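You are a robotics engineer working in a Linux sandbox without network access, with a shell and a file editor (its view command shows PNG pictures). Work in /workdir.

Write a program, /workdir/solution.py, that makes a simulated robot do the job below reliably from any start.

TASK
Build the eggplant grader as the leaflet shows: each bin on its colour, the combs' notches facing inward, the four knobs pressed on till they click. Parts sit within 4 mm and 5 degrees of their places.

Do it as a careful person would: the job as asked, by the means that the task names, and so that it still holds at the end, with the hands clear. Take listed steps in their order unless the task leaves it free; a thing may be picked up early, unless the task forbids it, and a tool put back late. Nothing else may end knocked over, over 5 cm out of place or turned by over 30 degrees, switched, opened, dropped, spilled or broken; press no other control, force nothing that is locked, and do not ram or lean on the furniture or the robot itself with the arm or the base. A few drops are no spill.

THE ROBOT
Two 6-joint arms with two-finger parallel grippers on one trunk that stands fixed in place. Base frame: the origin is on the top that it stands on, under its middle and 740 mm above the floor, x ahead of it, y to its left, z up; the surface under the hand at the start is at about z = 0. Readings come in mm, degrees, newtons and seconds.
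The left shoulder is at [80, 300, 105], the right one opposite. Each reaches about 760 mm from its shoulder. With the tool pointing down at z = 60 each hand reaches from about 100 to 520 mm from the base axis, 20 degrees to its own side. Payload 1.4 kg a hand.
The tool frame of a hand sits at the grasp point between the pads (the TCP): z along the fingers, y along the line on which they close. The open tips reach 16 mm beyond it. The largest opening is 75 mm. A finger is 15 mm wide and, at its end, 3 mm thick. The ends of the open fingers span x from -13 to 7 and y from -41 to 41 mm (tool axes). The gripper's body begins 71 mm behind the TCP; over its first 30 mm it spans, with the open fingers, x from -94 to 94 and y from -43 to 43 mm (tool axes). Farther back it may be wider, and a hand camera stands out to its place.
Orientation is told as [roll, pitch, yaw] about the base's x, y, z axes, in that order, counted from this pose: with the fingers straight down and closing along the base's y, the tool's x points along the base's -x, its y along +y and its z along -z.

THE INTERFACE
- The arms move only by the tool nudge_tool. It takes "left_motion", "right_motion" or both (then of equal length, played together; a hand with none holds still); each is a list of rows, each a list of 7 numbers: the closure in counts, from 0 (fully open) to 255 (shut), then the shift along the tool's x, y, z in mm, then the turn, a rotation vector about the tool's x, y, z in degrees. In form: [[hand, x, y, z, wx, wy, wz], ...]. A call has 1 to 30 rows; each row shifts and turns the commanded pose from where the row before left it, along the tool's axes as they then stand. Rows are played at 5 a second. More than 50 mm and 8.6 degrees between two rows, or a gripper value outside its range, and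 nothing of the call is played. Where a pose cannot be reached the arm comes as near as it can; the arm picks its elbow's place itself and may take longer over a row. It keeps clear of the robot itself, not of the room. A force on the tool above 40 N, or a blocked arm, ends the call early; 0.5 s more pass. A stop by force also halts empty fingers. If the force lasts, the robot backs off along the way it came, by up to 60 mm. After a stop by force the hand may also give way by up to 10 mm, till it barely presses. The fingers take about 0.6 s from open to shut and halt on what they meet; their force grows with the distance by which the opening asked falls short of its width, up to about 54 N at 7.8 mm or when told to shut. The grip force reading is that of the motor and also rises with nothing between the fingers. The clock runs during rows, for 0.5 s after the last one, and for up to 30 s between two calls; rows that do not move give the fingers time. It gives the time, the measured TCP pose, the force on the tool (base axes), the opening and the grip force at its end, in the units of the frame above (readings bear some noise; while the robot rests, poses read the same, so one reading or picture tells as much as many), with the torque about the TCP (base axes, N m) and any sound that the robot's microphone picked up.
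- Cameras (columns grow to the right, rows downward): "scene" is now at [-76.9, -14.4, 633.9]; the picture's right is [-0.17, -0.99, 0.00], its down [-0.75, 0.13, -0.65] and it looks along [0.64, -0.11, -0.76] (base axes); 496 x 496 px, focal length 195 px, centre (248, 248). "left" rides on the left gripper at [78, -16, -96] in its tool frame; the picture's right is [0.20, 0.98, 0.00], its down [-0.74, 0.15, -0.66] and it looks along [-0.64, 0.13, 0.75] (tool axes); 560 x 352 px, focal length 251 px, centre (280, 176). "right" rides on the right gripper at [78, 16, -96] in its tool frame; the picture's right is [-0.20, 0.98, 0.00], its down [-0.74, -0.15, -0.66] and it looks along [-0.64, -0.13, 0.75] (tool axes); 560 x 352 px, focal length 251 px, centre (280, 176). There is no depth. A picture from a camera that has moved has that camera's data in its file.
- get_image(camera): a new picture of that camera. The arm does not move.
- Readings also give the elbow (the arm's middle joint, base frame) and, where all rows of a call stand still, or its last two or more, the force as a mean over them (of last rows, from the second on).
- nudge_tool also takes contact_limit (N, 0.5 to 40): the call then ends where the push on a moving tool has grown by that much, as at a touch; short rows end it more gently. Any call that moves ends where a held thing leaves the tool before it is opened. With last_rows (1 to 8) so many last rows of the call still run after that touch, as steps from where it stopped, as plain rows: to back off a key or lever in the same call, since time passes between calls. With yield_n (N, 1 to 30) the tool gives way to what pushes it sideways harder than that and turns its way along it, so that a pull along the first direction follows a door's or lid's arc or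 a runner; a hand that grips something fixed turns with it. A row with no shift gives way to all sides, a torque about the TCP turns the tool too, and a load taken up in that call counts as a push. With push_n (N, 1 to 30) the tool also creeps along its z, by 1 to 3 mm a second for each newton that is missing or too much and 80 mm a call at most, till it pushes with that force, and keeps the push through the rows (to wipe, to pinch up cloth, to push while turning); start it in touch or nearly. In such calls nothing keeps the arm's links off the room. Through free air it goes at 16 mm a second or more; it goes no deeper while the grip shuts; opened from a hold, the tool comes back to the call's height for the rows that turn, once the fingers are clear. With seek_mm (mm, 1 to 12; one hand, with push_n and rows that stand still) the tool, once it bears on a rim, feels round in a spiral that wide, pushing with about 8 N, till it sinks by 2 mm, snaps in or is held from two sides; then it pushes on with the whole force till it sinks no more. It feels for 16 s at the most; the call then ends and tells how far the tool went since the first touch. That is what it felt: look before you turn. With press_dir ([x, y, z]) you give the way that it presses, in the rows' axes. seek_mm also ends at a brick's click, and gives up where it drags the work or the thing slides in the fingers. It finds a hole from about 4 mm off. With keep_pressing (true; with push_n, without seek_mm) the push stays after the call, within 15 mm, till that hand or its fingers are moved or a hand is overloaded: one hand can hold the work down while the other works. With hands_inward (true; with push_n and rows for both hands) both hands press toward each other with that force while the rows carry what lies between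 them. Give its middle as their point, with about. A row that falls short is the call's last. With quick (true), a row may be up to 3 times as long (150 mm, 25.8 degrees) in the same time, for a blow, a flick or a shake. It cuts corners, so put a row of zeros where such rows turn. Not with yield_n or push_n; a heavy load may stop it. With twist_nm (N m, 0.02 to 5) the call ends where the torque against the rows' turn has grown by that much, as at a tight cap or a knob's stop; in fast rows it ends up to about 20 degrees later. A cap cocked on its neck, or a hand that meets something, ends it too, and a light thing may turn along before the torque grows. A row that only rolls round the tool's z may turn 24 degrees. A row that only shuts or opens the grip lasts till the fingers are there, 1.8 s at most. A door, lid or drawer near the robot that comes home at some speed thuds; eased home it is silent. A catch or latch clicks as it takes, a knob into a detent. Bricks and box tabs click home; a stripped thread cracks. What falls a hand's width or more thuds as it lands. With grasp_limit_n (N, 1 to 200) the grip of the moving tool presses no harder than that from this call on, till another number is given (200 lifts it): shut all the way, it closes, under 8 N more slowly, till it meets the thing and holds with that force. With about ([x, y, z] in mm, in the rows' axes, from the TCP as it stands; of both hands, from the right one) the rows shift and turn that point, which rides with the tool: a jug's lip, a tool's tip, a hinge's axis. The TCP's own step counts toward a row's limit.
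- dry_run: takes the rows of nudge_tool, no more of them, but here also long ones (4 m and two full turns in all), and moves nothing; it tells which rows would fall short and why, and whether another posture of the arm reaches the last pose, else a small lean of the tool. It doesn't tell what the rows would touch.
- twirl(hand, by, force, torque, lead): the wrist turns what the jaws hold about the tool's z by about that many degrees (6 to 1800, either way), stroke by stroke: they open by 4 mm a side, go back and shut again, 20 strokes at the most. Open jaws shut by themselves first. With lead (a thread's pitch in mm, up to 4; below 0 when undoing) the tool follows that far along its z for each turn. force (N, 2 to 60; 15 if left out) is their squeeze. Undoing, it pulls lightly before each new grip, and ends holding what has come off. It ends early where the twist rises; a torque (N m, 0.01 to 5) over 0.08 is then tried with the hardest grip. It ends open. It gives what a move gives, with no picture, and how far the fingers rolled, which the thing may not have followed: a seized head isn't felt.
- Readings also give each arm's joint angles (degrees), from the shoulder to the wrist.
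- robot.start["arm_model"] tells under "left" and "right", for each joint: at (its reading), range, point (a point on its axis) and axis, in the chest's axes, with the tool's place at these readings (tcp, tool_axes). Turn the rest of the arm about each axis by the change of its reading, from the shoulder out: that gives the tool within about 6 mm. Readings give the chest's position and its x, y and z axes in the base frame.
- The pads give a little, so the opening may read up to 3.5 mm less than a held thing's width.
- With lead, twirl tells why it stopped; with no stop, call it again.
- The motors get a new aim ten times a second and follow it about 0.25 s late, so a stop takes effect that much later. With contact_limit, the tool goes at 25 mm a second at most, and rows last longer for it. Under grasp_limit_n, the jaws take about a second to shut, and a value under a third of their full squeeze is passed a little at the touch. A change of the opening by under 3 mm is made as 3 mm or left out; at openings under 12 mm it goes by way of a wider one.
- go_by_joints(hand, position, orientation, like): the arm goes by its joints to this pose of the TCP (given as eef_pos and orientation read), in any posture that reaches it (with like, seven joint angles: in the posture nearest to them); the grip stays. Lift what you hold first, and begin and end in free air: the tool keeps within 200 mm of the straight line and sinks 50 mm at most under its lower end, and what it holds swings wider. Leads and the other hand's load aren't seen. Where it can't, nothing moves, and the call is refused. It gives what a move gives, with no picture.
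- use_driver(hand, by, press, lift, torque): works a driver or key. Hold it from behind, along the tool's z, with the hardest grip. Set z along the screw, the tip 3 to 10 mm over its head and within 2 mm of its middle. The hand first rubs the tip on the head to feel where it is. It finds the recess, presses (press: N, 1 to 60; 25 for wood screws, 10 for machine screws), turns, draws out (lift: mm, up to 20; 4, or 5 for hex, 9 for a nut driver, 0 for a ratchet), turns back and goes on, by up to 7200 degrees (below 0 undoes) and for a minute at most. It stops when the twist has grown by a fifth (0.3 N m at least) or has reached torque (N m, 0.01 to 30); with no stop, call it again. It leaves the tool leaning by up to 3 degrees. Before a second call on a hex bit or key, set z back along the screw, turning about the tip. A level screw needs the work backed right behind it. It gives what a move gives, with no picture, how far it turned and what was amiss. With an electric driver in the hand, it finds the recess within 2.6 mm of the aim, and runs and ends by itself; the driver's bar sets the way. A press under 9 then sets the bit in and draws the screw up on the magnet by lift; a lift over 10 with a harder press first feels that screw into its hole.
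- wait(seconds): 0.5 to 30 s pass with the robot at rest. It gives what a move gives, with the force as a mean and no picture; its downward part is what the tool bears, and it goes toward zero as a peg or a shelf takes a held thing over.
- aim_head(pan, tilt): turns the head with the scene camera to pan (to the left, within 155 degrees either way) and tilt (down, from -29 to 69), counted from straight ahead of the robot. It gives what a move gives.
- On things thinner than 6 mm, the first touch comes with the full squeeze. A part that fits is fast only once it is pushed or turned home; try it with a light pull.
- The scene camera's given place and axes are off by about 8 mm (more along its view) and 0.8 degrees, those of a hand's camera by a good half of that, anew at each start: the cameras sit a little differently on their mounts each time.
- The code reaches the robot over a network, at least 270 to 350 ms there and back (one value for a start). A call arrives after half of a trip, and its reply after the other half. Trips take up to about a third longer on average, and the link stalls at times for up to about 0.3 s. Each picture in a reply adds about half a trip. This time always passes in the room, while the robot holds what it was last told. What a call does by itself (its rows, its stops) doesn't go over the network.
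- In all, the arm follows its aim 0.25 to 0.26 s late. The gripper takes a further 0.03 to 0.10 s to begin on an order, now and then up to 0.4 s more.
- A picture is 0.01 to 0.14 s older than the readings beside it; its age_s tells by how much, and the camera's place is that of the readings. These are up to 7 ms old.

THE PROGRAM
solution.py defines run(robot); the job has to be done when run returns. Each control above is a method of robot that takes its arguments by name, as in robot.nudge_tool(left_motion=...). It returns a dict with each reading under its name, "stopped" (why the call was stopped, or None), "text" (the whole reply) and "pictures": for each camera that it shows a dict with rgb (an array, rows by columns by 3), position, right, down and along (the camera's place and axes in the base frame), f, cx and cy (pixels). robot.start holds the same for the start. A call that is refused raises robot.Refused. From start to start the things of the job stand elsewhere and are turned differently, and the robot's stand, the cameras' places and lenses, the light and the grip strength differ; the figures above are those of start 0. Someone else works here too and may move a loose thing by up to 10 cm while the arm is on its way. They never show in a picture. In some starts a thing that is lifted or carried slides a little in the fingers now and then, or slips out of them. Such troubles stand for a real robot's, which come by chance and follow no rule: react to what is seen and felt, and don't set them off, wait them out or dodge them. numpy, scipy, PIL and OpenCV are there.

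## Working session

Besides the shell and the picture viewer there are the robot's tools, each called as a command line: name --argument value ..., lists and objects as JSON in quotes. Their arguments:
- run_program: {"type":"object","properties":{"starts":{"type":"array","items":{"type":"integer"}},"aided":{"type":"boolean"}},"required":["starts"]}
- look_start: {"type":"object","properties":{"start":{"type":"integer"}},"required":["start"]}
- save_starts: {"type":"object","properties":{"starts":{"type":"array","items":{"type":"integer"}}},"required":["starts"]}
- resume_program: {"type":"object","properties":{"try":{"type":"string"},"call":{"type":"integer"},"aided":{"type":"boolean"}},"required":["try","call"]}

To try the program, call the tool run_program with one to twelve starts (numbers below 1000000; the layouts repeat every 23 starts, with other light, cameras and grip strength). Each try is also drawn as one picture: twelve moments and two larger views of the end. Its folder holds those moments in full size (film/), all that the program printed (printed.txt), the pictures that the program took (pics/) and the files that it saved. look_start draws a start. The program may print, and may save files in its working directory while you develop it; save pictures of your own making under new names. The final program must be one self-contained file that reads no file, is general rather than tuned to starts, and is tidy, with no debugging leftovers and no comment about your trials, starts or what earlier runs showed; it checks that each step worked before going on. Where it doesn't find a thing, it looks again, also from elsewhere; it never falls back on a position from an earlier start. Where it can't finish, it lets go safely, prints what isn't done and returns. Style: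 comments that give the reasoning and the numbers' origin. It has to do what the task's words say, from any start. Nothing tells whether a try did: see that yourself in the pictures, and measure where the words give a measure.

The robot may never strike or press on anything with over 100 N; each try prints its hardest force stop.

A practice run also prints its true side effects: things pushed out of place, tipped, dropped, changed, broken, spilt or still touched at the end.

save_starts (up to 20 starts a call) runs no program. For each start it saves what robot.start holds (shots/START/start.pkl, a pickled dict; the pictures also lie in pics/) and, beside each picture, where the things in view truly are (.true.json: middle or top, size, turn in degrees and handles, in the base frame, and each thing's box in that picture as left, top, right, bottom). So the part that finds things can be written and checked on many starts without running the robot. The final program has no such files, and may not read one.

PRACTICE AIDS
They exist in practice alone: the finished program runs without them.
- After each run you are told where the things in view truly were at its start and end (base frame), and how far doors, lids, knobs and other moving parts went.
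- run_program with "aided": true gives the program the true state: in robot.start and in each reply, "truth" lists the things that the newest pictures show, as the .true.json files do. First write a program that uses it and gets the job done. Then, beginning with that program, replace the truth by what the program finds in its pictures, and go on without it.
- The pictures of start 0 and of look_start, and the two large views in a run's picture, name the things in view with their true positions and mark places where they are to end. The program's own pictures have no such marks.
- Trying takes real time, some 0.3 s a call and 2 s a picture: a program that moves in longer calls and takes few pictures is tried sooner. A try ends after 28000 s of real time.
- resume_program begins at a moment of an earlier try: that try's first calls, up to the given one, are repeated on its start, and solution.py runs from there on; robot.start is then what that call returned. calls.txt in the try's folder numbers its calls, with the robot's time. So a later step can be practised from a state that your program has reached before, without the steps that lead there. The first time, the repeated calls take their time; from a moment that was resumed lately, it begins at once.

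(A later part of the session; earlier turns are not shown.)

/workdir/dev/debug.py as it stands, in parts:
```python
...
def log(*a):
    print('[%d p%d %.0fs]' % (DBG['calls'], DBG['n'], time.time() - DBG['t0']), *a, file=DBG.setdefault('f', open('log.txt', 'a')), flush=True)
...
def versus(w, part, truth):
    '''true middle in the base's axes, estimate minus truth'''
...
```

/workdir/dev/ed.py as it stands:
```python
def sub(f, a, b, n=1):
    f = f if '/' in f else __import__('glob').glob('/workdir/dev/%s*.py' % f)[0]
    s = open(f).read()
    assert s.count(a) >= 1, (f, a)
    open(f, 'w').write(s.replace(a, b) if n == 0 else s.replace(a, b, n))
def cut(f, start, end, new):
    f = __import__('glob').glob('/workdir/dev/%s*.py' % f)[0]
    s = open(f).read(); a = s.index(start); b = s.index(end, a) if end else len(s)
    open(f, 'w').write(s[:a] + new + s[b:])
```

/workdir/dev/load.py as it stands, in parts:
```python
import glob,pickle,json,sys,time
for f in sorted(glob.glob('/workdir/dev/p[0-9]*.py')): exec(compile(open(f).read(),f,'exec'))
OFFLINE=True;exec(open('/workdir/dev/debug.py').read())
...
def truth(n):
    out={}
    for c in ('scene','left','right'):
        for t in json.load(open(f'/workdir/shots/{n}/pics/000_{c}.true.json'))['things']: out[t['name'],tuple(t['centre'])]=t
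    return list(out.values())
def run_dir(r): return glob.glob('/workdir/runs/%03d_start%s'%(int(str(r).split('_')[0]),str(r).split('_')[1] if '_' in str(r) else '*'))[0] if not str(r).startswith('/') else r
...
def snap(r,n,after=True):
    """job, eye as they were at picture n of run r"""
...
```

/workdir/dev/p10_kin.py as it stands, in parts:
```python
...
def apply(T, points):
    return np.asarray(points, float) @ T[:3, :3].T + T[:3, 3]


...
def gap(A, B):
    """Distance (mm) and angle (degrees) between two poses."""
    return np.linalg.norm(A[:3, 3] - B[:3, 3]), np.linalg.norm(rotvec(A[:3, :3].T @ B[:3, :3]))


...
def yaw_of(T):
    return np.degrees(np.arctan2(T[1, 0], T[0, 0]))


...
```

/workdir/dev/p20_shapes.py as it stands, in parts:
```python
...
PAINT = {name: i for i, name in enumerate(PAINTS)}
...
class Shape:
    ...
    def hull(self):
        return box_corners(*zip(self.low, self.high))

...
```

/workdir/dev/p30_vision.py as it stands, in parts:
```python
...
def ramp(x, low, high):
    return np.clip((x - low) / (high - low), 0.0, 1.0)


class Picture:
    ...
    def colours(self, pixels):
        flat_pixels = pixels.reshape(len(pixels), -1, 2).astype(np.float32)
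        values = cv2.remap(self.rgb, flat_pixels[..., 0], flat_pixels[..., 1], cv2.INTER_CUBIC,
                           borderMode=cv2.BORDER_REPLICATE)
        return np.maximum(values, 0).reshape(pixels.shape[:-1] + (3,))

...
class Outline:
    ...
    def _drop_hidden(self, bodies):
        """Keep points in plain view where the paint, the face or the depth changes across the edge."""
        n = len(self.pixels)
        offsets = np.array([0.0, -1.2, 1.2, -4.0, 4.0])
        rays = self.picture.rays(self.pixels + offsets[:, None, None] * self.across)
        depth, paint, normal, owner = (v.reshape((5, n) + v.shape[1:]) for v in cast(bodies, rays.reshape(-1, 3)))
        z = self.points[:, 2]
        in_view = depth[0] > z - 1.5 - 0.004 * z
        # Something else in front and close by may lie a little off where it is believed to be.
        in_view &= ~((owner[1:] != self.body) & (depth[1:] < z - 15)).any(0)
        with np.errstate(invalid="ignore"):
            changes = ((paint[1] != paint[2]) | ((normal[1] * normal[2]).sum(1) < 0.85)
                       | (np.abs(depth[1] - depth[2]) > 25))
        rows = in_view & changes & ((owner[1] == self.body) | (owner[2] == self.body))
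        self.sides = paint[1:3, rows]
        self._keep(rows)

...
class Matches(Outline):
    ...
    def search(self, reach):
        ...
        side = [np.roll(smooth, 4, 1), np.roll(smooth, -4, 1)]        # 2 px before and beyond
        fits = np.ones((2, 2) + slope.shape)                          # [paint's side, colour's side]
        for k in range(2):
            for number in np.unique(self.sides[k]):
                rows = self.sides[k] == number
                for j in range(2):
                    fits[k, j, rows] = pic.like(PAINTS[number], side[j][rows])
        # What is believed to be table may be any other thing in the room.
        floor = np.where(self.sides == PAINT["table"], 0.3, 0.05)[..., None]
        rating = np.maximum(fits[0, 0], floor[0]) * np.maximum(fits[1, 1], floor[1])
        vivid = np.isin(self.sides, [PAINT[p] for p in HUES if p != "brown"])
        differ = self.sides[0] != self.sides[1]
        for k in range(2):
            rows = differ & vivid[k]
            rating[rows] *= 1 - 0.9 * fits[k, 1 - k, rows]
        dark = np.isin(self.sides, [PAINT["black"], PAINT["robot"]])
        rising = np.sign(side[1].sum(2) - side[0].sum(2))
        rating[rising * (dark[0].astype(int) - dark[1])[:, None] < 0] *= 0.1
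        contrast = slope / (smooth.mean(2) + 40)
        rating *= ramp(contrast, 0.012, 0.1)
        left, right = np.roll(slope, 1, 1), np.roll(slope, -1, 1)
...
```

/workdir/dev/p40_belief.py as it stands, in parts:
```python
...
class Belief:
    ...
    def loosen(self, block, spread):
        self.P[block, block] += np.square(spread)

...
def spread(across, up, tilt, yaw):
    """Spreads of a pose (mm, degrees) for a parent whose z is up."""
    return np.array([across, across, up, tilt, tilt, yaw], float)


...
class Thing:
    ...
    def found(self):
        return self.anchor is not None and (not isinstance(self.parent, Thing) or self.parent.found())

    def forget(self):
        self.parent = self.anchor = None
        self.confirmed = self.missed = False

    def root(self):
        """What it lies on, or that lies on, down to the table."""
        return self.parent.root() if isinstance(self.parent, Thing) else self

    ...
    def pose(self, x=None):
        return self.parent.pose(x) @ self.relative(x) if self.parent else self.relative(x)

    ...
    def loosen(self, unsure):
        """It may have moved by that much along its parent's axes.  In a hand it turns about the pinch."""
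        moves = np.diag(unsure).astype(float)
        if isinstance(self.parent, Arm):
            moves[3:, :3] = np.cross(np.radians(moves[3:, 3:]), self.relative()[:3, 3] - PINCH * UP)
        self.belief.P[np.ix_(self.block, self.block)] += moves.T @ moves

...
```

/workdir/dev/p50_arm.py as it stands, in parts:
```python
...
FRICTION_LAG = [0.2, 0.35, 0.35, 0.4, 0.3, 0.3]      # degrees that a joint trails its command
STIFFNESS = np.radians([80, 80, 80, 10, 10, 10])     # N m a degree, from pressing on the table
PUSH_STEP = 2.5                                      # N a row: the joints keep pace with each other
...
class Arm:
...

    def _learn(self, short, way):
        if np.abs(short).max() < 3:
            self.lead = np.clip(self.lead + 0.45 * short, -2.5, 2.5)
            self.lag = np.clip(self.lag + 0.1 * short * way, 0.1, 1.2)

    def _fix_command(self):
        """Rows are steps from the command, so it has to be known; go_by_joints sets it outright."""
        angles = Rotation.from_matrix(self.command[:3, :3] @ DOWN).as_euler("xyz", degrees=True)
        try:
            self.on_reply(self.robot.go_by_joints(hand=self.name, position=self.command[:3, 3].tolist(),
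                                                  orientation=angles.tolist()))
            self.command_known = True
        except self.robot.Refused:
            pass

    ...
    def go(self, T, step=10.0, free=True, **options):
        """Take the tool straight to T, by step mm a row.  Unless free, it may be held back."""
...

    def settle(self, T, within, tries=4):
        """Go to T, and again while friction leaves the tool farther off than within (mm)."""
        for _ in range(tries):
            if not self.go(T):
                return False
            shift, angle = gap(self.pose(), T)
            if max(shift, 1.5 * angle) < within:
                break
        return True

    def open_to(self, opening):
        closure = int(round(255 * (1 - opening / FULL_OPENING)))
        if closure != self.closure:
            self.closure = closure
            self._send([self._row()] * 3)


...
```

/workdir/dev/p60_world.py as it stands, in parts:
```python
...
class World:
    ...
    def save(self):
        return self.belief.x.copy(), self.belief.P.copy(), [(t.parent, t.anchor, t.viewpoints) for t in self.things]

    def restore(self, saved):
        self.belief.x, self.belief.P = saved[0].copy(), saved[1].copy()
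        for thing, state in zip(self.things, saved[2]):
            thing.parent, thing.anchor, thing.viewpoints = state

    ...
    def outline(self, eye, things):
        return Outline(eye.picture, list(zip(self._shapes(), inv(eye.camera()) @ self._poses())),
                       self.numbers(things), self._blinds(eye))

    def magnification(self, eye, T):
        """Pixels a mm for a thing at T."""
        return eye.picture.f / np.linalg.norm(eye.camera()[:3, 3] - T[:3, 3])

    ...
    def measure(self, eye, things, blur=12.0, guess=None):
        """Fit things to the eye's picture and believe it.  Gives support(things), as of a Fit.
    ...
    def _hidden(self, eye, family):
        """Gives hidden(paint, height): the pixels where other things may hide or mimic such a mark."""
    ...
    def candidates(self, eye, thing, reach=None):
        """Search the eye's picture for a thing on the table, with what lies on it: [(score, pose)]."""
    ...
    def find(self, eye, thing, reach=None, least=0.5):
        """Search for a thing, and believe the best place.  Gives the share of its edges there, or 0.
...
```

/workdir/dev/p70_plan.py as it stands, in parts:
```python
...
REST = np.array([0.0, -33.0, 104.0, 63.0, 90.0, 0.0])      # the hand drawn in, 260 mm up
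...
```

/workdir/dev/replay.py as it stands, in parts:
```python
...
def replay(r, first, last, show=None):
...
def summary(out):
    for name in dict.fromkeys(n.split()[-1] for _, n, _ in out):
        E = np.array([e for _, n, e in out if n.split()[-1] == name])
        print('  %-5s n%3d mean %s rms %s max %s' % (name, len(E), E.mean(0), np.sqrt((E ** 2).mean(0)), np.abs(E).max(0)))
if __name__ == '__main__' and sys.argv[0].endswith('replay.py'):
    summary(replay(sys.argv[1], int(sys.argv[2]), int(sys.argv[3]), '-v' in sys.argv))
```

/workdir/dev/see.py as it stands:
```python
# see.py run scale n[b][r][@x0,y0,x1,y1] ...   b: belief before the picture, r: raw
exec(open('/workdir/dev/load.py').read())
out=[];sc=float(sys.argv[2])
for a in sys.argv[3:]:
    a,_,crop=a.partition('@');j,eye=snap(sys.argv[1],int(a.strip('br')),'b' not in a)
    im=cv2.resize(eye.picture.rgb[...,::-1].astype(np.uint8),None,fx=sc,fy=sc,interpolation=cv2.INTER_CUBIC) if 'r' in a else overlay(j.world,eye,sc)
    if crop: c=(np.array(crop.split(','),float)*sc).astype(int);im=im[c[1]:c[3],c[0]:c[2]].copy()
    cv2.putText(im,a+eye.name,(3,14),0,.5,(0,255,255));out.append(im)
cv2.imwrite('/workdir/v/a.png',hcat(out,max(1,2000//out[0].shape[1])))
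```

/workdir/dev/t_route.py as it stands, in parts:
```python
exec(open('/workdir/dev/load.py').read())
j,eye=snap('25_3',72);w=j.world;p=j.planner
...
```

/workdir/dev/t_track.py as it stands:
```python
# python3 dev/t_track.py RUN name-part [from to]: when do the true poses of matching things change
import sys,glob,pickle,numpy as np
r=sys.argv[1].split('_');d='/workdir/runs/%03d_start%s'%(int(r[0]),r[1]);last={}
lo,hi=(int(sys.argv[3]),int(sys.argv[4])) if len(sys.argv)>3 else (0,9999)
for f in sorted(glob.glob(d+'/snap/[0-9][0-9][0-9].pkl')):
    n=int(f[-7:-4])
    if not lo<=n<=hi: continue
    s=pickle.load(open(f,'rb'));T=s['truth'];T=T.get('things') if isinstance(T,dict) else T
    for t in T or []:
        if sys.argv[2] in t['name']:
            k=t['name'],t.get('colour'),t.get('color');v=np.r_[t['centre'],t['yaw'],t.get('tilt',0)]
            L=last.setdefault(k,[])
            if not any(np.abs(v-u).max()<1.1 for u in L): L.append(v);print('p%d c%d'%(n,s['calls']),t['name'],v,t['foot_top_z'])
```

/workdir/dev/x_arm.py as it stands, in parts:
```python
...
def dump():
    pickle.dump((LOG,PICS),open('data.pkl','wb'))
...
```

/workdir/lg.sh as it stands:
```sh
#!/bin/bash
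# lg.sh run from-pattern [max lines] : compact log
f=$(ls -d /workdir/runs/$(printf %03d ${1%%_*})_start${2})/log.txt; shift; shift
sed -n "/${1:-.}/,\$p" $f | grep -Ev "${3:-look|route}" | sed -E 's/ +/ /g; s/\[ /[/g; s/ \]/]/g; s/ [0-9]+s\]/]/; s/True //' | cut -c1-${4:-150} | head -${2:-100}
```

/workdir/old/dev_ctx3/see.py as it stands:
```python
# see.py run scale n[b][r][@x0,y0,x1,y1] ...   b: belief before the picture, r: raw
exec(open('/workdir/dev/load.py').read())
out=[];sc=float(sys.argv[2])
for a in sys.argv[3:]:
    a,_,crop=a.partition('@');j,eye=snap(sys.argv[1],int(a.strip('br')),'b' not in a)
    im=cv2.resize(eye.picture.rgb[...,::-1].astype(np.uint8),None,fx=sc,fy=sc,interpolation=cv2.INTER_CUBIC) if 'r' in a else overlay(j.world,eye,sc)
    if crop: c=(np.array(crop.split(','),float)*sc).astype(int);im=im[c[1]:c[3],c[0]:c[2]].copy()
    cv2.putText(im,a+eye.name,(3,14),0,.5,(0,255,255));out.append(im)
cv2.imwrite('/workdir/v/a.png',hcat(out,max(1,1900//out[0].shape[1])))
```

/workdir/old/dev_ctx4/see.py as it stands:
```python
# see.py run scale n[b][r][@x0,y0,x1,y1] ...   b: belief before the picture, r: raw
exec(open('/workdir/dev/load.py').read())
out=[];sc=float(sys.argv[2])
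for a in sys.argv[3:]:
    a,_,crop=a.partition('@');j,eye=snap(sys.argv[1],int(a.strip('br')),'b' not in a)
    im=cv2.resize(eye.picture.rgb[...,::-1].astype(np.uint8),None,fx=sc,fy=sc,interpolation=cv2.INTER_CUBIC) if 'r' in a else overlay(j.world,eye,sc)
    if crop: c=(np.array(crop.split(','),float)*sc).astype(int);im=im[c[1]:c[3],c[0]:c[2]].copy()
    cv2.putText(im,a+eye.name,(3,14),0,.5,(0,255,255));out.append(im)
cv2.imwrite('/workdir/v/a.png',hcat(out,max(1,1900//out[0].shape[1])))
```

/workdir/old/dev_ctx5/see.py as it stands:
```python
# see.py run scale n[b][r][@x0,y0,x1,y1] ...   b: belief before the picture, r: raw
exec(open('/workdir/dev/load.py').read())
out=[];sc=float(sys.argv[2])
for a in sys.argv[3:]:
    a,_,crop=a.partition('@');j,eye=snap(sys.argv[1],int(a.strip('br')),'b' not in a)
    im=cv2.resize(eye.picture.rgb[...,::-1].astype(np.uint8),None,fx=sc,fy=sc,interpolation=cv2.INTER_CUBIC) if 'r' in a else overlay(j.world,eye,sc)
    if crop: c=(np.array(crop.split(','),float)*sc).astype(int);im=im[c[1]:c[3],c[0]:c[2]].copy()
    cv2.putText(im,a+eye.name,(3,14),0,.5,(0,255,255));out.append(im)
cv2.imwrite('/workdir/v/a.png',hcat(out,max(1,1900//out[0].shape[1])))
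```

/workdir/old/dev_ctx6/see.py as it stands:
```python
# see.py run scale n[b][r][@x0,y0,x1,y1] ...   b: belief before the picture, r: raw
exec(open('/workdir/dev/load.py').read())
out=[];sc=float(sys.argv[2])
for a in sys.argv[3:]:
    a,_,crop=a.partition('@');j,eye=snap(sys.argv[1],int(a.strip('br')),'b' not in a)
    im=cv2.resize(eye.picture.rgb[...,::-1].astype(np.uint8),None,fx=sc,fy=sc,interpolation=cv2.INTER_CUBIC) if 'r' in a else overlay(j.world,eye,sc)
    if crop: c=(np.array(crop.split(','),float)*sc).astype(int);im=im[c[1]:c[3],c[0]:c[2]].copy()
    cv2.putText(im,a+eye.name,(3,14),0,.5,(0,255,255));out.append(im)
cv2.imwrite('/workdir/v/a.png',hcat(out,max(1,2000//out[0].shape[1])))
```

View /workdir/v/a.png

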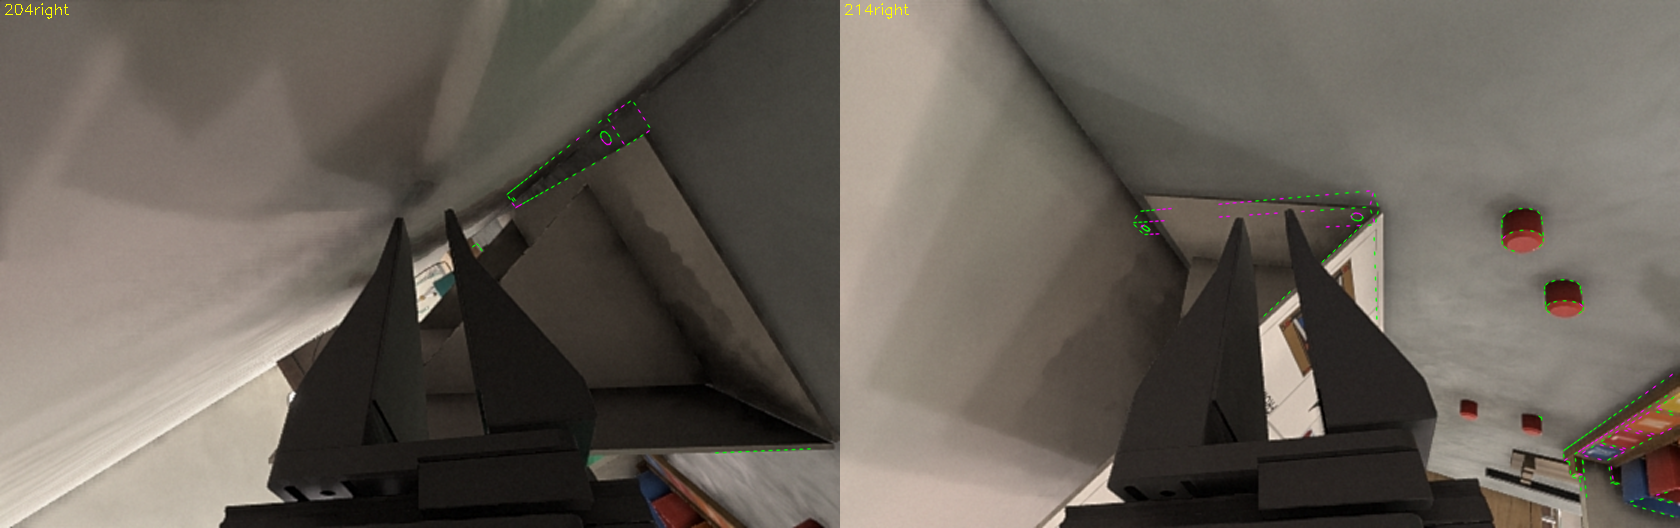

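```bash
cd /workdir; ./lg.sh 25 9 "found keeper bar left" 50 "    go |route" 130 | head -42; python3 dev/see.py 25_9 2.2 1@0,60,250,300 27@0,60,250,300 34@0,60,250,300 && cp v/a.png v/b.png; python3 dev/see.py 25_9 1.6 20b 20
```

```text
[58 p20] found keeper bar left 0.89 [318.1 352.5 0.] 91
[58 p20] confirmed keeper bar [318.1 352.5 0.] 91
[61 p21] look left combhol greenco rodrest rod rod rod rod keeperb 
[61 p21] confirmed rod rest [603.8 347.4 0.] 156
[63 p22] look left leaflet rodrest rod rod knob knob 
[63 p22] confirmed knob [439.1 75.1 -0.] -0
[63 p22] confirmed knob [376.3 74.5 0.] -0
[66 p23] look right yellowb orangeb redbin 
[69 p24] look right yellowb redbin bluebin 
[72 p25] look left base combhol greenco whiteco keeperb 
[74 p26] look left combhol greenco rodrest rod rod rod rod keeperb 
[78 p27] look scene leaflet base yellowb orangeb bluebin combhol greenco whiteco rodrest rod rod rod rod knob knob knob knob 
[78 p27] found keeper bar scene 0.65 [56.1 486.4 0.] 122
[82 p28] look left greenco MISSED keeperb
[84 p29] look left MISSED keeperb
[87 p30] look right leaflet base orangeb greenco whiteco rodrest rod rod rod rod knob knob 
[89 p31] look right leaflet base yellowb orangeb knob knob 
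[92 p32] look left leaflet base combhol greenco whiteco knob 
[94 p33] look left leaflet rod knob knob 
[98 p34] look scene leaflet base yellowb orangeb bluebin combhol greenco whiteco rodrest rod rod rod rod knob knob knob knob 
[98 p34] found keeper bar scene 0.67 [49.3 496.9 0.] 126
[103 p35] look left MISSED keeperb
[106 p36] look left combhol greenco MISSED keeperb
[109 p37] look right base yellowb redbin bluebin 
[111 p38] look right leaflet yellowb orangeb bluebin 
[111 p38] found keeper bar right 0.69 [643.7 -264.7 0.] 90
[114 p39] look right leaflet bluebin keeperb 
[114 p39] found keeper bar right 0.70 [729.3 -176.9 -0.] 4
[114 p39] confirmed keeper bar [729.3 -176.9 -0.] 4
[114 p39] INSTALL blue bin [528.6 -406. -0.1] -> [204.9 100.4 12.]
[114 p39] move right cost 1.3 direct lean 2 grasp [26.4 0. 30.] lean 2
[117 p40] found blue bin right 0.85 [504.9 -465.8 -0.] 155
[117 p40] look right yellowb redbin bluebin 
[117 p40] move right cost 1.0 direct lean 8 grasp [26.4 0. 30.] lean 8
[119 p41] look right redbin bluebin 
[121 p42] look right redbin bluebin 
[124 p42] held width 2.1 [-0.2 0. -1.2 0. 0. -0.]
[126 p43] TRUE [-483.9 -276.6 49.] z[28.0, 69.0] tilt 1 | est-true [-1.4 -2.1 0.4] z 29.3 69.5
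[126 p43] look right redbin bluebin 
[129 p44] TRUE [91. 0.4 74.] z[53.0, 95.0] tilt 1 | est-true [-0.3 -0. 0.1] z 53.9 94.3
[129 p44] look right base orangeb bluebin combhol whiteco rodrest rod rod rod rod knob knob 
[131 p45] TRUE [92. 0.4 47.] z[26.0, 68.0] tilt 1 | est-true [-0.5 0.4 0.1] z 26.8 67.3
```

View /workdir/v/b.png

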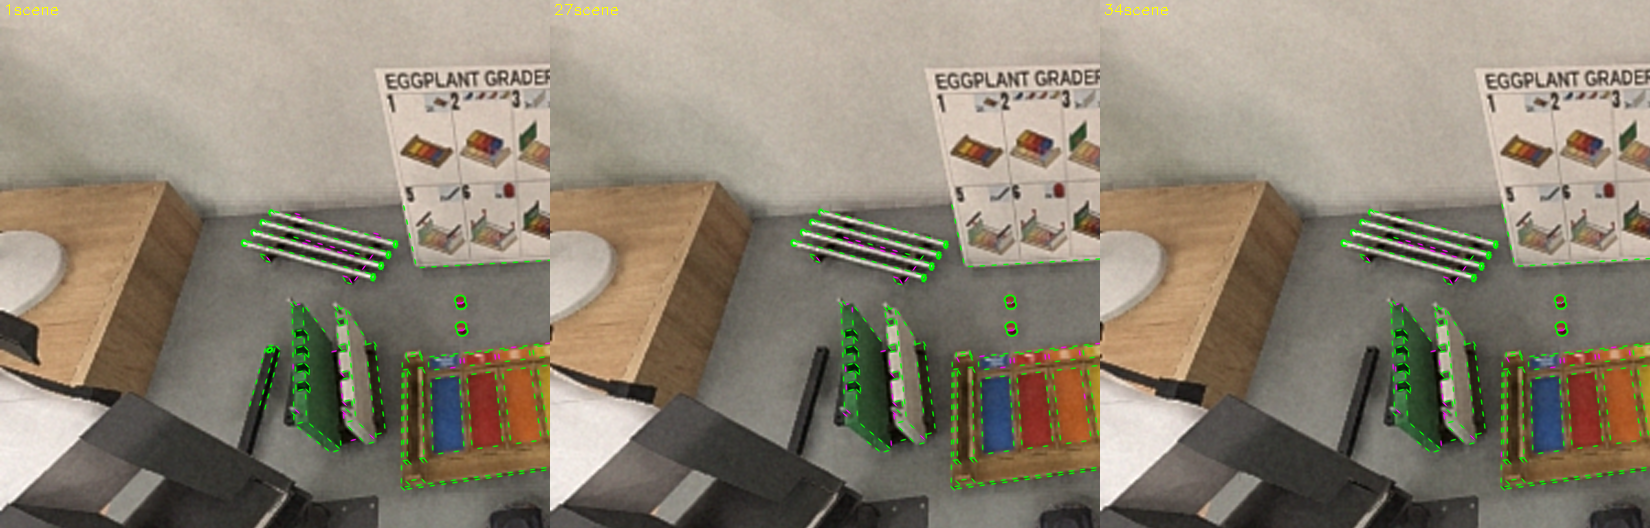

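View /workdir/v/a.png

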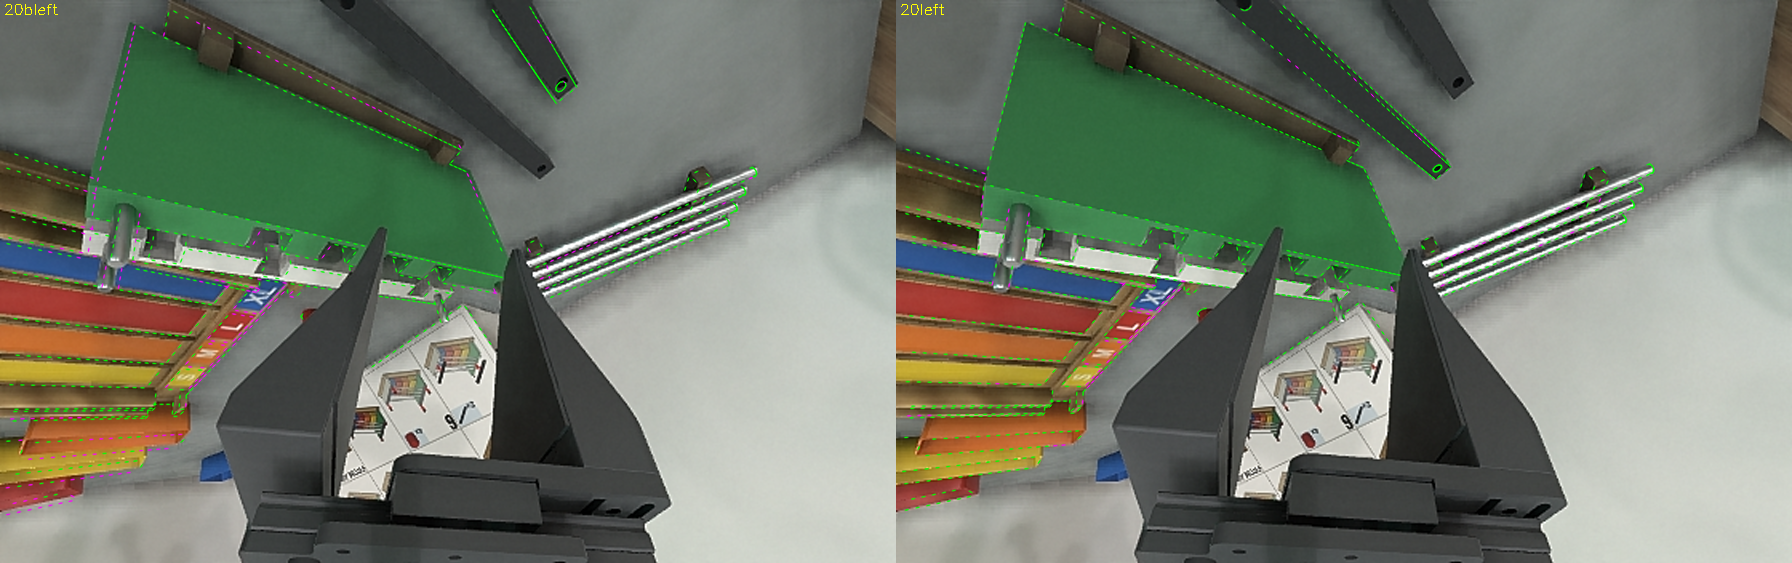

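```bash
cd /workdir; cat > dev/t_k.py <<'E'
exec(open('/workdir/dev/load.py').read())
j,eye=snap('25_9',27);w=j.world
k=[t for t in j.keepers if not t.confirmed][0];k.forget()
print([(round(s,2),T[:2,3].round(),round(yaw_of(T))) for s,T in w.candidates(eye,k)])
h=w._hidden(eye,[k]);m=h('black',0)
im=eye.picture.rgb.astype(np.uint8).copy();im[m]=im[m]//2+np.array([120,0,0],np.uint8)
cv2.imwrite('/workdir/v/a.png',cv2.resize(im[40:340,:300,::-1],None,fx=2.5,fy=2.5))
print(w.find(eye,k,least=0.6),k.pose()[:3,3] if k.found() else None)
E
python3 dev/t_k.py; sed -n '/^def keeper_shape/,/^def knob_shape/p' dev/p25*.py
```

```text
[(0.68, array([242.,  18.]), 91), (0.6, array([ 56., 498.]), 122), (0.6, array([  0., 442.]), 10), (0.59, array([ 52., 484.]), 122), (0.58, array([175.,  12.]), 94)]
0.670690638253474 [ 54.18 488.77   0.  ]
def keeper_shape():
    shape = Shape()
    shape.block((-8, 8), (-104, 104), (0, KEEPER_HEIGHT), "black")
    shape.rectangle((-8, 8), (-104, 104), 0)
    for y in (-PIN, PIN):              # a hole looks like a darker disc
        shape.solid(np.r_[ring((0, y, KEEPER_HEIGHT), 3.55), ring((0, y, KEEPER_HEIGHT + 0.1), 3.55)], "robot")
        shape.line(ring((0, y, KEEPER_HEIGHT), 3.55), closed=True)
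    shape.mark((-8, 8), (-104, 104), (4, 11), "black", 6, 4)
    return shape


KNOB_RADIUS = 9.35
KNOB_HEIGHT = 18.0
KNOB_SHOULDER = 15.8         # where its chamfer begins


def knob_shape():
```

View /workdir/v/a.png

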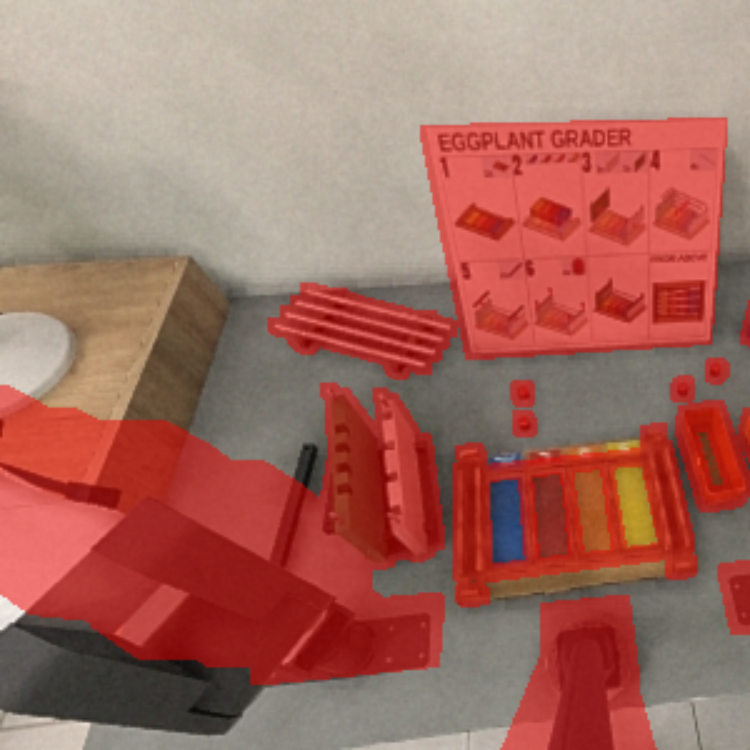

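```bash
cd /workdir; python3 dev/see.py 25_9 1.1 21 25 26 28 35 36 && echo ok; cat > dev/t_lay.py <<'E'
exec(open('/workdir/dev/load.py').read())
import collections
D=collections.defaultdict(list)
for n in range(23):
    for t in truth(n): D[t['name']].append(t['centre'][:2])
for k,v in D.items():
    v=np.array(v);print('%-22s n%3d x %4d..%4d y %4d..%4d r<=%d'%(k,len(v),v[:,0].min(),v[:,0].max(),v[:,1].min(),v[:,1].max(),np.minimum(np.hypot(v[:,0]-60,v[:,1]-300),np.hypot(v[:,0]-60,v[:,1]+300)).max()))
E
python3 dev/t_lay.py
```

```text
ok
grader base            n 23 x  216.. 392 y -113..   4 r<=395
size bin               n 92 x  114.. 625 y -588..-214 r<=580
tall comb              n 23 x  222.. 340 y  156.. 282 r<=312
keeper bar             n 46 x  106.. 402 y  153.. 451 r<=350
short comb             n 23 x  239.. 344 y  102.. 229 r<=342
grading rod            n 92 x  453.. 658 y  215.. 351 r<=598
push knob              n 68 x  126.. 626 y -575..  65 r<=578
comb holder            n  1 x  303.. 303 y  146.. 146 r<=287
```

View /workdir/v/a.png

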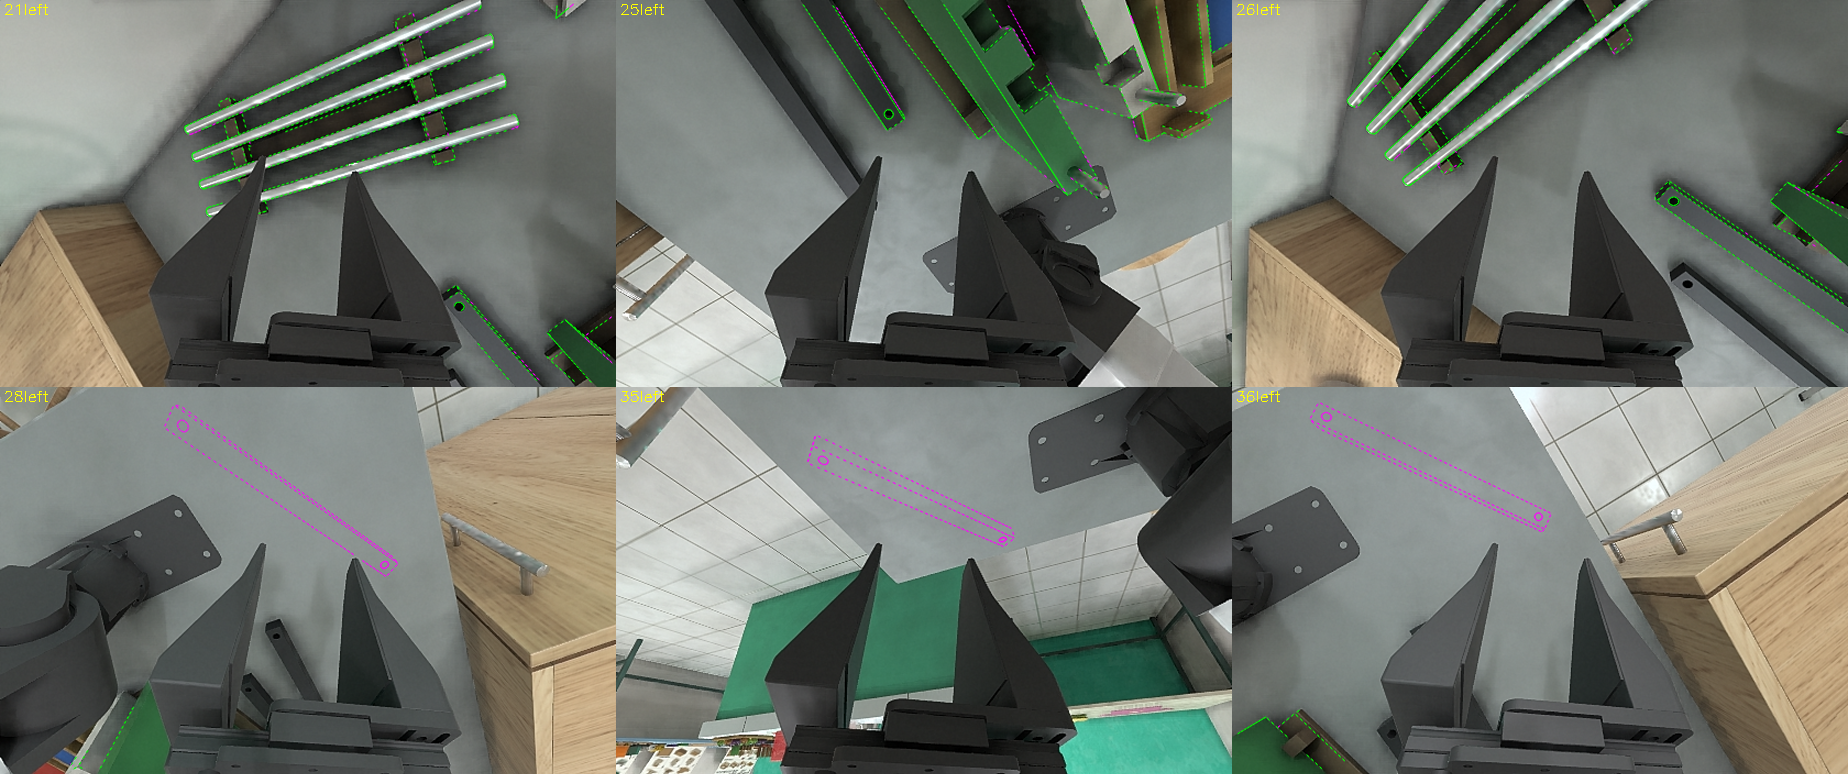

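```bash
cd /workdir; grep -n "fingers missed" runs/025_start9/log.txt | head -2; awk '/\[44[0-9] |\[45[0-9] |\[46[0-9] /' runs/025_start9/log.txt | sed -E 's/ +/ /g; s/\[ /[/g; s/ \]/]/g; s/ [0-9]+s\]/]/; s/True //' | grep -v TRUE | cut -c1-150 | tail -22; python3 dev/t_track.py 25_9 "grading rod" 100 150 | head -20
```

```text
579:[461 p138 797s] MISHAP the fingers missed the rod
[446 p136] INSTALL rod [560.8 366.2 17.8] -> [188. 8.3 97.8]
[446 p136] move left cost 0.1 direct lean 12 grasp [0. 0. 0.] lean 12
[446 p136] route right 2 [290.6 -300. 264.3]
[449 p136] route left 2 [539.2 361.2 69.7]
[452 p137] look left rodrest rod rod rod rod keeperb 
[453 p137] go left err [-11. 18.4 2.5 -0.1 -0.3 1.4] F [-1.7 0.4 -0.4] w 23.8
[454 p138] look left rodrest rod rod rod rod keeperb 
[455 p138] go left err [-9.1 16.5 5.4 -0.1 -0.8 1.3] F [-0.6 1.8 -0.2] w 23.8
[456 p138] go left err [-13.7 19.3 5. -0.3 -0.2 1.6] F [-2.9 1.1 -0.3] w 23.8
[457 p138] go left err [-12.8 20.1 4.6 0.2 -0.1 1.6] F [-1.5 0.6 0.1] w 23.8
[458 p138] go left err [-13.5 19.4 2.8 -0.2 -0. 1.6] F [-2.2 0.2 0.] w 23.8
[461 p138] go left err [-13.1 17.6 -0.1 -0. -0. 0.3] F [0.1 0.8 -0.1] w 22.0
[461 p138] MISHAP the fingers missed the rod
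[461 p138] move left cost 0.9 direct lean 30 grasp [0. 0. 0.] lean 35
[461 p138] route left 2 [539.3 339. 64.]
[463 p139] look left rodrest rod rod rod rod keeperb 
[464 p139] go left err [-5.2 7. 1.4 -0.4 0.5 0.7] F [-1.1 -0.8 -0.3] w 22.0
[465 p140] look left rodrest rod rod rod rod 
[466 p140] go left err [-7.3 1.9 -4.2 0.3 1.6 -1.6] F [-2. -1.1 -0.5] w 22.0
[467 p140] go left err [-1.4 8.9 0.5 -0.2 -0.3 1.2] F [-1.7 0.3 0.1] w 22.0
[468 p140] go left err [-0.9 0.1 0.3 0.2 0.4 -0.7] F [-1.1 -0.6 0.9] w 22.0
[469 p140] go left err [0.2 2. -1.2 -0. -0.3 0.6] F [1.2 -0.1 -0.2] w 22.0
p100 c287 grading rod [574. 351.  18. 155.  90.] [12.0, 24.0]
p100 c287 grading rod [602. 338.  18. 155.  90.] [12.0, 24.0]
p100 c287 grading rod [630. 325.  18. 155.  90.] [12.0, 24.0]
p100 c287 grading rod [658. 312.  18. 155.  90.] [12.0, 24.0]
p139 c463 grading rod [574. 351.  18. -25.  90.] [11.0, 25.0]
p141 c472 grading rod [570. 351.  51. -24.  90.] [44.0, 58.0]
p142 c475 grading rod [ 197.   -5.  145. -166.   95.] [126.0, 165.0]
p144 c479 grading rod [ 195.   -5.  125. -163.   97.] [101.0, 148.0]
p146 c492 grading rod [ 197.    1.  117. -164.   97.] [94.0, 140.0]
p147 c494 grading rod [ 196.    1.  107. -165.   96.] [84.0, 129.0]
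p148 c497 grading rod [ 196.    7.   98. -167.   95.] [79.0, 117.0]
p149 c503 grading rod [ 196.    5.   97. -167.   95.] [78.0, 117.0]
```

```bash
cd /workdir; cp -r dev old/dev_ctx7a 2>/dev/null
python3 - <<'E'
exec(open('/workdir/dev/ed.py').read())
cut('p50','    def _learn(self','    def _fix_command','''    def _learn(self, short, way):
        """Free joints need under a degree; more than that would only come from leaning on something."""
        short = np.clip(short, -1, 1)
        self.lead = np.clip(self.lead + 0.45 * short, -MOST_LEAD, MOST_LEAD)
        self.lag = np.clip(self.lag + 0.1 * short * way, 0.1, 0.5)

''')
sub('p50','STIFFNESS = ','MOST_LEAD = np.array([0.5, 0.6, 0.7, 1.0, 0.8, 1.0])  # degrees that may be learnt on top of that\nSTIFFNESS = ')
cut('p50','    def settle(self','    def open_to','''    def settle(self, T, within, tries=4):
        """Go to T, and again while friction leaves the tool farther off than within.  Gives how far (mm)."""
        for _ in range(tries):
            done = self.go(T)
            shift, angle = gap(self.pose(), T)
            if not done or max(shift, 1.5 * angle) < within:
                break
        return shift

''')
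# shadows
sub('p30','''        self.sides = paint[1:3, rows]
''','''        self.sides, self.behind = paint[1:3, rows], (owner[1:3] != self.body)[:, rows]
''')
sub('p30','''        floor = np.where(self.sides == PAINT["table"], 0.3, 0.05)[..., None]
''','''        floor = np.where(self.sides == PAINT["table"], 0.3, 0.05)[..., None]
        # Close beside a thing, what lies behind it is often too deep in its shade to show any colour.
        shade = np.array([ramp(colours.max(2) / pic.grey, 0.42, 0.22) for colours in side])
        floor = np.maximum(floor, 0.7 * shade * self.behind[..., None])
''')
E
grep -n "settle(" dev/p*.py; cat > dev/t_rep.py <<'E'
# python3 dev/t_rep.py RUN... : replay whole runs, error summary
exec(open('/workdir/dev/replay.py').read().split("if __name__")[0])
allout=[]
for a in sys.argv[1:]:
    r,*lim=a.split(':');d=run_dir(r)
    first=int(lim[0]) if lim else int([l for l in open(d+'/log.txt') if 'INSTALL' in l][0].split()[1][1:])
    out=replay(r,first,int(lim[1]) if len(lim)>1 else 999);allout+=out;print(r);summary(out)
print('all');summary(allout)
E
time python3 dev/replay.py 25_6 29 40 -v
```

```text
dev/p50_arm.py:225:    def settle(self, T, within, tries=4):
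dev/p85_fitter.py:71:        arm.settle(part.pose() @ move.grasp, 1.0, tries=3)
30 r orange bin [ 0.24 -1.02 -0.01] ends z [29.51 27.79] 
31 r orange bin [-0.28  0.78 -0.47] ends z [75.05 73.87] 
32 r orange bin [-0.48  1.09 -0.89] ends z [25.5  24.54] 
33 r orange bin [-0.71  0.35 -1.06] ends z [18.99 18.7 ] 
34 r orange bin [-0.67  0.42 -0.78] ends z [13.09 13.18] 
35 r orange bin [-0.48  0.2  -0.61] ends z [14.38 18.24] 
36 r orange bin [-0.18  0.55 -0.46] ends z [13.3  17.62] 
37 r orange bin [-0.31  0.7  -1.31] ends z [11.38 15.83] 
38 r orange bin [-1.45  0.37 -1.26] ends z [13.67 17.66] 
39 r orange bin [-1.59  0.34 -1.23] ends z [13.81 17.58] 
40 r orange bin [-1.4   0.16 -1.17] ends z [11.86 15.63] 
  bin   n 11 mean [-0.66  0.36 -0.84] rms [0.87 0.62 0.93] max [1.59 1.09 1.31]
real	0m4.832s
user	0m8.285s
sys	0m0.204s
```

```bash
cd /workdir; export OMP_NUM_THREADS=1 OPENBLAS_NUM_THREADS=1; (python3 dev/t_rep.py 25_4 25_7 25_5 > v/new.txt 2>&1 &) ; sed 's#/workdir/dev/p\[0-9\]#/workdir/old/dev_ctx7a/p[0-9]#' dev/load.py > /tmp/load_old.py; sed 's#/workdir/dev/load.py#/tmp/load_old.py#' dev/replay.py > /tmp/replay_old.py; sed 's#/workdir/dev/replay.py#/tmp/replay_old.py#' dev/t_rep.py > /tmp/t_rep_old.py; python3 /tmp/t_rep_old.py 25_4 25_7 25_5 > v/old.txt 2>&1; sleep 15; tail -6 v/old.txt; tail -6 v/new.txt
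```

```text
all
  bin   n103 mean [ 0.   -0.03  0.23] rms [1.05 1.12 0.71] max [4.98 3.71 3.32]
  comb  n136 mean [-0.74 -0.19  0.46] rms [1.36 0.93 0.81] max [3.91 3.24 2.64]
  rod   n125 mean [-0.38 -0.39  0.17] rms [1.41 1.02 0.84] max [5.16 3.21 2.52]
  bar   n182 mean [-1.42  0.11 -0.33] rms [1.97 0.85 0.88] max [4.81 5.26 3.33]
  knob  n116 mean [ 0.03 -0.56  0.35] rms [1.14 0.99 0.96] max [5.48 2.82 3.71]
all
  bin   n103 mean [ 0.01 -0.13  0.21] rms [1.06 1.09 0.68] max [5.   3.82 3.34]
  comb  n136 mean [-0.56 -0.17  0.41] rms [1.08 0.95 0.78] max [3.87 3.45 2.64]
  rod   n125 mean [-0.31 -0.45  0.3 ] rms [1.35 1.   1.01] max [5.18 3.08 2.84]
  bar   n182 mean [-1.52  0.17 -0.37] rms [2.13 0.88 0.9 ] max [5.16 5.25 3.33]
  knob  n116 mean [-0.02 -0.58  0.43] rms [1.09 1.   1.  ] max [5.46 2.97 3.7 ]
```

```bash
cd /workdir; export OMP_NUM_THREADS=1 OPENBLAS_NUM_THREADS=1; cat > dev/t_judge.py <<'E'
exec(open('/workdir/dev/load.py').read())
r,lo,hi,step=sys.argv[1],int(sys.argv[2]),int(sys.argv[3]),int(sys.argv[4])
d=run_dir(r);rows=[]
for n in range(1,6): 
    j,eye=snap(r,n);versus(j.world,j.world.things[2],pickle.load(open(d+'/snap/%03d.pkl'%n,'rb'))['truth'])
for n in range(lo,hi,step):
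    if not os.path.exists(d+'/snap/%03d.pkl'%n): break
    j,eye=snap(r,n);w=j.world;tr=pickle.load(open(d+'/snap/%03d.pkl'%n,'rb'))['truth']
    for i,part in enumerate(w.things):
        if not(part.parent and part.root() is j.base) or part in w.at_work[:1] or w.magnification(eye,part.pose())<0.6: continue
        saved=w.save();T=part.pose()
        if len(w.outline(eye,[part]).body)<15: continue
        c,s1=w.measure(eye,[part],4)();w.restore(saved)
        best=(0,None)
        for k in range(3):
            part.loosen(spread(3,3,3,2))
            c2,s2=w.measure(eye,[part],12.0 if k==0 else 5.0,None if k==0 else lambda _,size:0.8*w.random.normal(size=size))()
            if s2>best[0]: best=(s2,np.abs(apply(part.pose(),part.shape.hull())-apply(T,part.shape.hull())).max(0))
            w.restore(saved)
        v=versus(w,part,tr);tilt=v.split('tilt')[1].split('|')[0] if v else '?'
        rows.append((n,i,part.name,c,s1,best[0],best[1],tilt))
pickle.dump(rows,open('/workdir/v/judge_%s.pkl'%r,'wb'))
E
(python3 dev/t_judge.py 25_2 46 200 2 &) ; python3 dev/t_judge.py 25_4 30 300 3; sleep 5; cat > dev/t_judge2.py <<'E'
import pickle,numpy as np,sys
np.set_printoptions(precision=2,suppress=True,linewidth=170)
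rows=[(r,)+x for r in sys.argv[1:] for x in pickle.load(open('/workdir/v/judge_%s.pkl'%r,'rb'))]
for kind in ('bin','comb','rod','bar','knob'):
  for bad in (0,1):
    R=[x for x in rows if x[3].endswith(kind) and (kind=='bin' and x[8].strip() not in '01?')==bad and x[4]>=20]
    if not R: continue
    s1=np.array([x[5] for x in R]);s2=np.array([x[6] for x in R]);m=np.array([x[7].max() if x[7] is not None else 0 for x in R])
    print(kind,'BAD' if bad else 'ok',len(R),'s1 pct',np.percentile(s1,[1,5,25,50,90]),'gain pct',np.percentile(s2-s1,[10,50,90,97,100]),'alarm',np.mean((s2-s1>0.12)&(m>3)).round(2),'big count alarm',np.mean([(x[6]-x[5]>0.12 and x[7].max()>3) for x in R if x[4]>60] or [0]).round(2))
    if bad:
        for x in R[:14]: print('   ',x[1],x[4],'%.2f %.2f'%x[5:7],x[7])
E
python3 dev/t_judge2.py 25_2 25_4
```

```text
Traceback (most recent call last):
  File "/workdir/dev/t_judge2.py", line 3, in <module>
    rows=[(r,)+x for r in sys.argv[1:] for x in pickle.load(open('/workdir/v/judge_%s.pkl'%r,'rb'))]
                                                            ~~~~^^^^^^^^^^^^^^^^^^^^^^^^^^^^^^^^^^
FileNotFoundError: [Errno 2] No such file or directory: '/workdir/v/judge_25_2.pkl'
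```

```bash
cd /workdir; while pgrep -f t_judge.py >/dev/null; do sleep 3; done; python3 dev/t_judge2.py 25_2 25_4
```

```text
bin ok 210 s1 pct [0.42 0.51 0.7  0.79 0.89] gain pct [-0.    0.02  0.1   0.27  0.48] alarm 0.06 big count alarm 0.04
bin BAD 39 s1 pct [0.34 0.41 0.61 0.67 0.74] gain pct [0.04 0.19 0.38 0.46 0.59] alarm 0.51 big count alarm 1.0
    60 45 0.73 0.92 [1.5  3.28 3.29]
    62 98 0.54 0.92 [1.24 5.89 3.82]
    64 106 0.52 0.92 [1.58 4.77 3.9 ]
    68 57 0.30 0.89 [0.46 2.45 5.46]
    70 58 0.41 0.88 [1.66 3.27 5.5 ]
    72 28 0.72 0.76 [1.19 2.02 1.55]
    74 28 0.65 0.78 [0.79 2.06 1.23]
    76 28 0.62 0.76 [0.94 2.21 0.82]
    80 75 0.65 0.92 [1.29 4.43 5.22]
    82 90 0.61 0.91 [1.27 4.94 3.94]
    84 40 0.50 0.89 [1.5  3.66 4.94]
    86 40 0.52 0.88 [1.52 2.98 4.83]
    88 84 0.67 0.92 [0.61 4.54 3.78]
    94 46 0.70 0.87 [0.26 6.32 3.51]
comb ok 89 s1 pct [0.45 0.58 0.76 0.83 0.9 ] gain pct [-0.01  0.01  0.04  0.07  0.1 ] alarm 0.0 big count alarm 0.0
rod ok 178 s1 pct [0.23 0.51 0.72 0.82 0.91] gain pct [-0.    0.01  0.15  0.36  0.86] alarm 0.1 big count alarm 0.1
bar ok 23 s1 pct [0.6  0.7  0.82 0.86 0.91] gain pct [0.   0.02 0.06 0.07 0.09] alarm 0.0 big count alarm 0.0
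```

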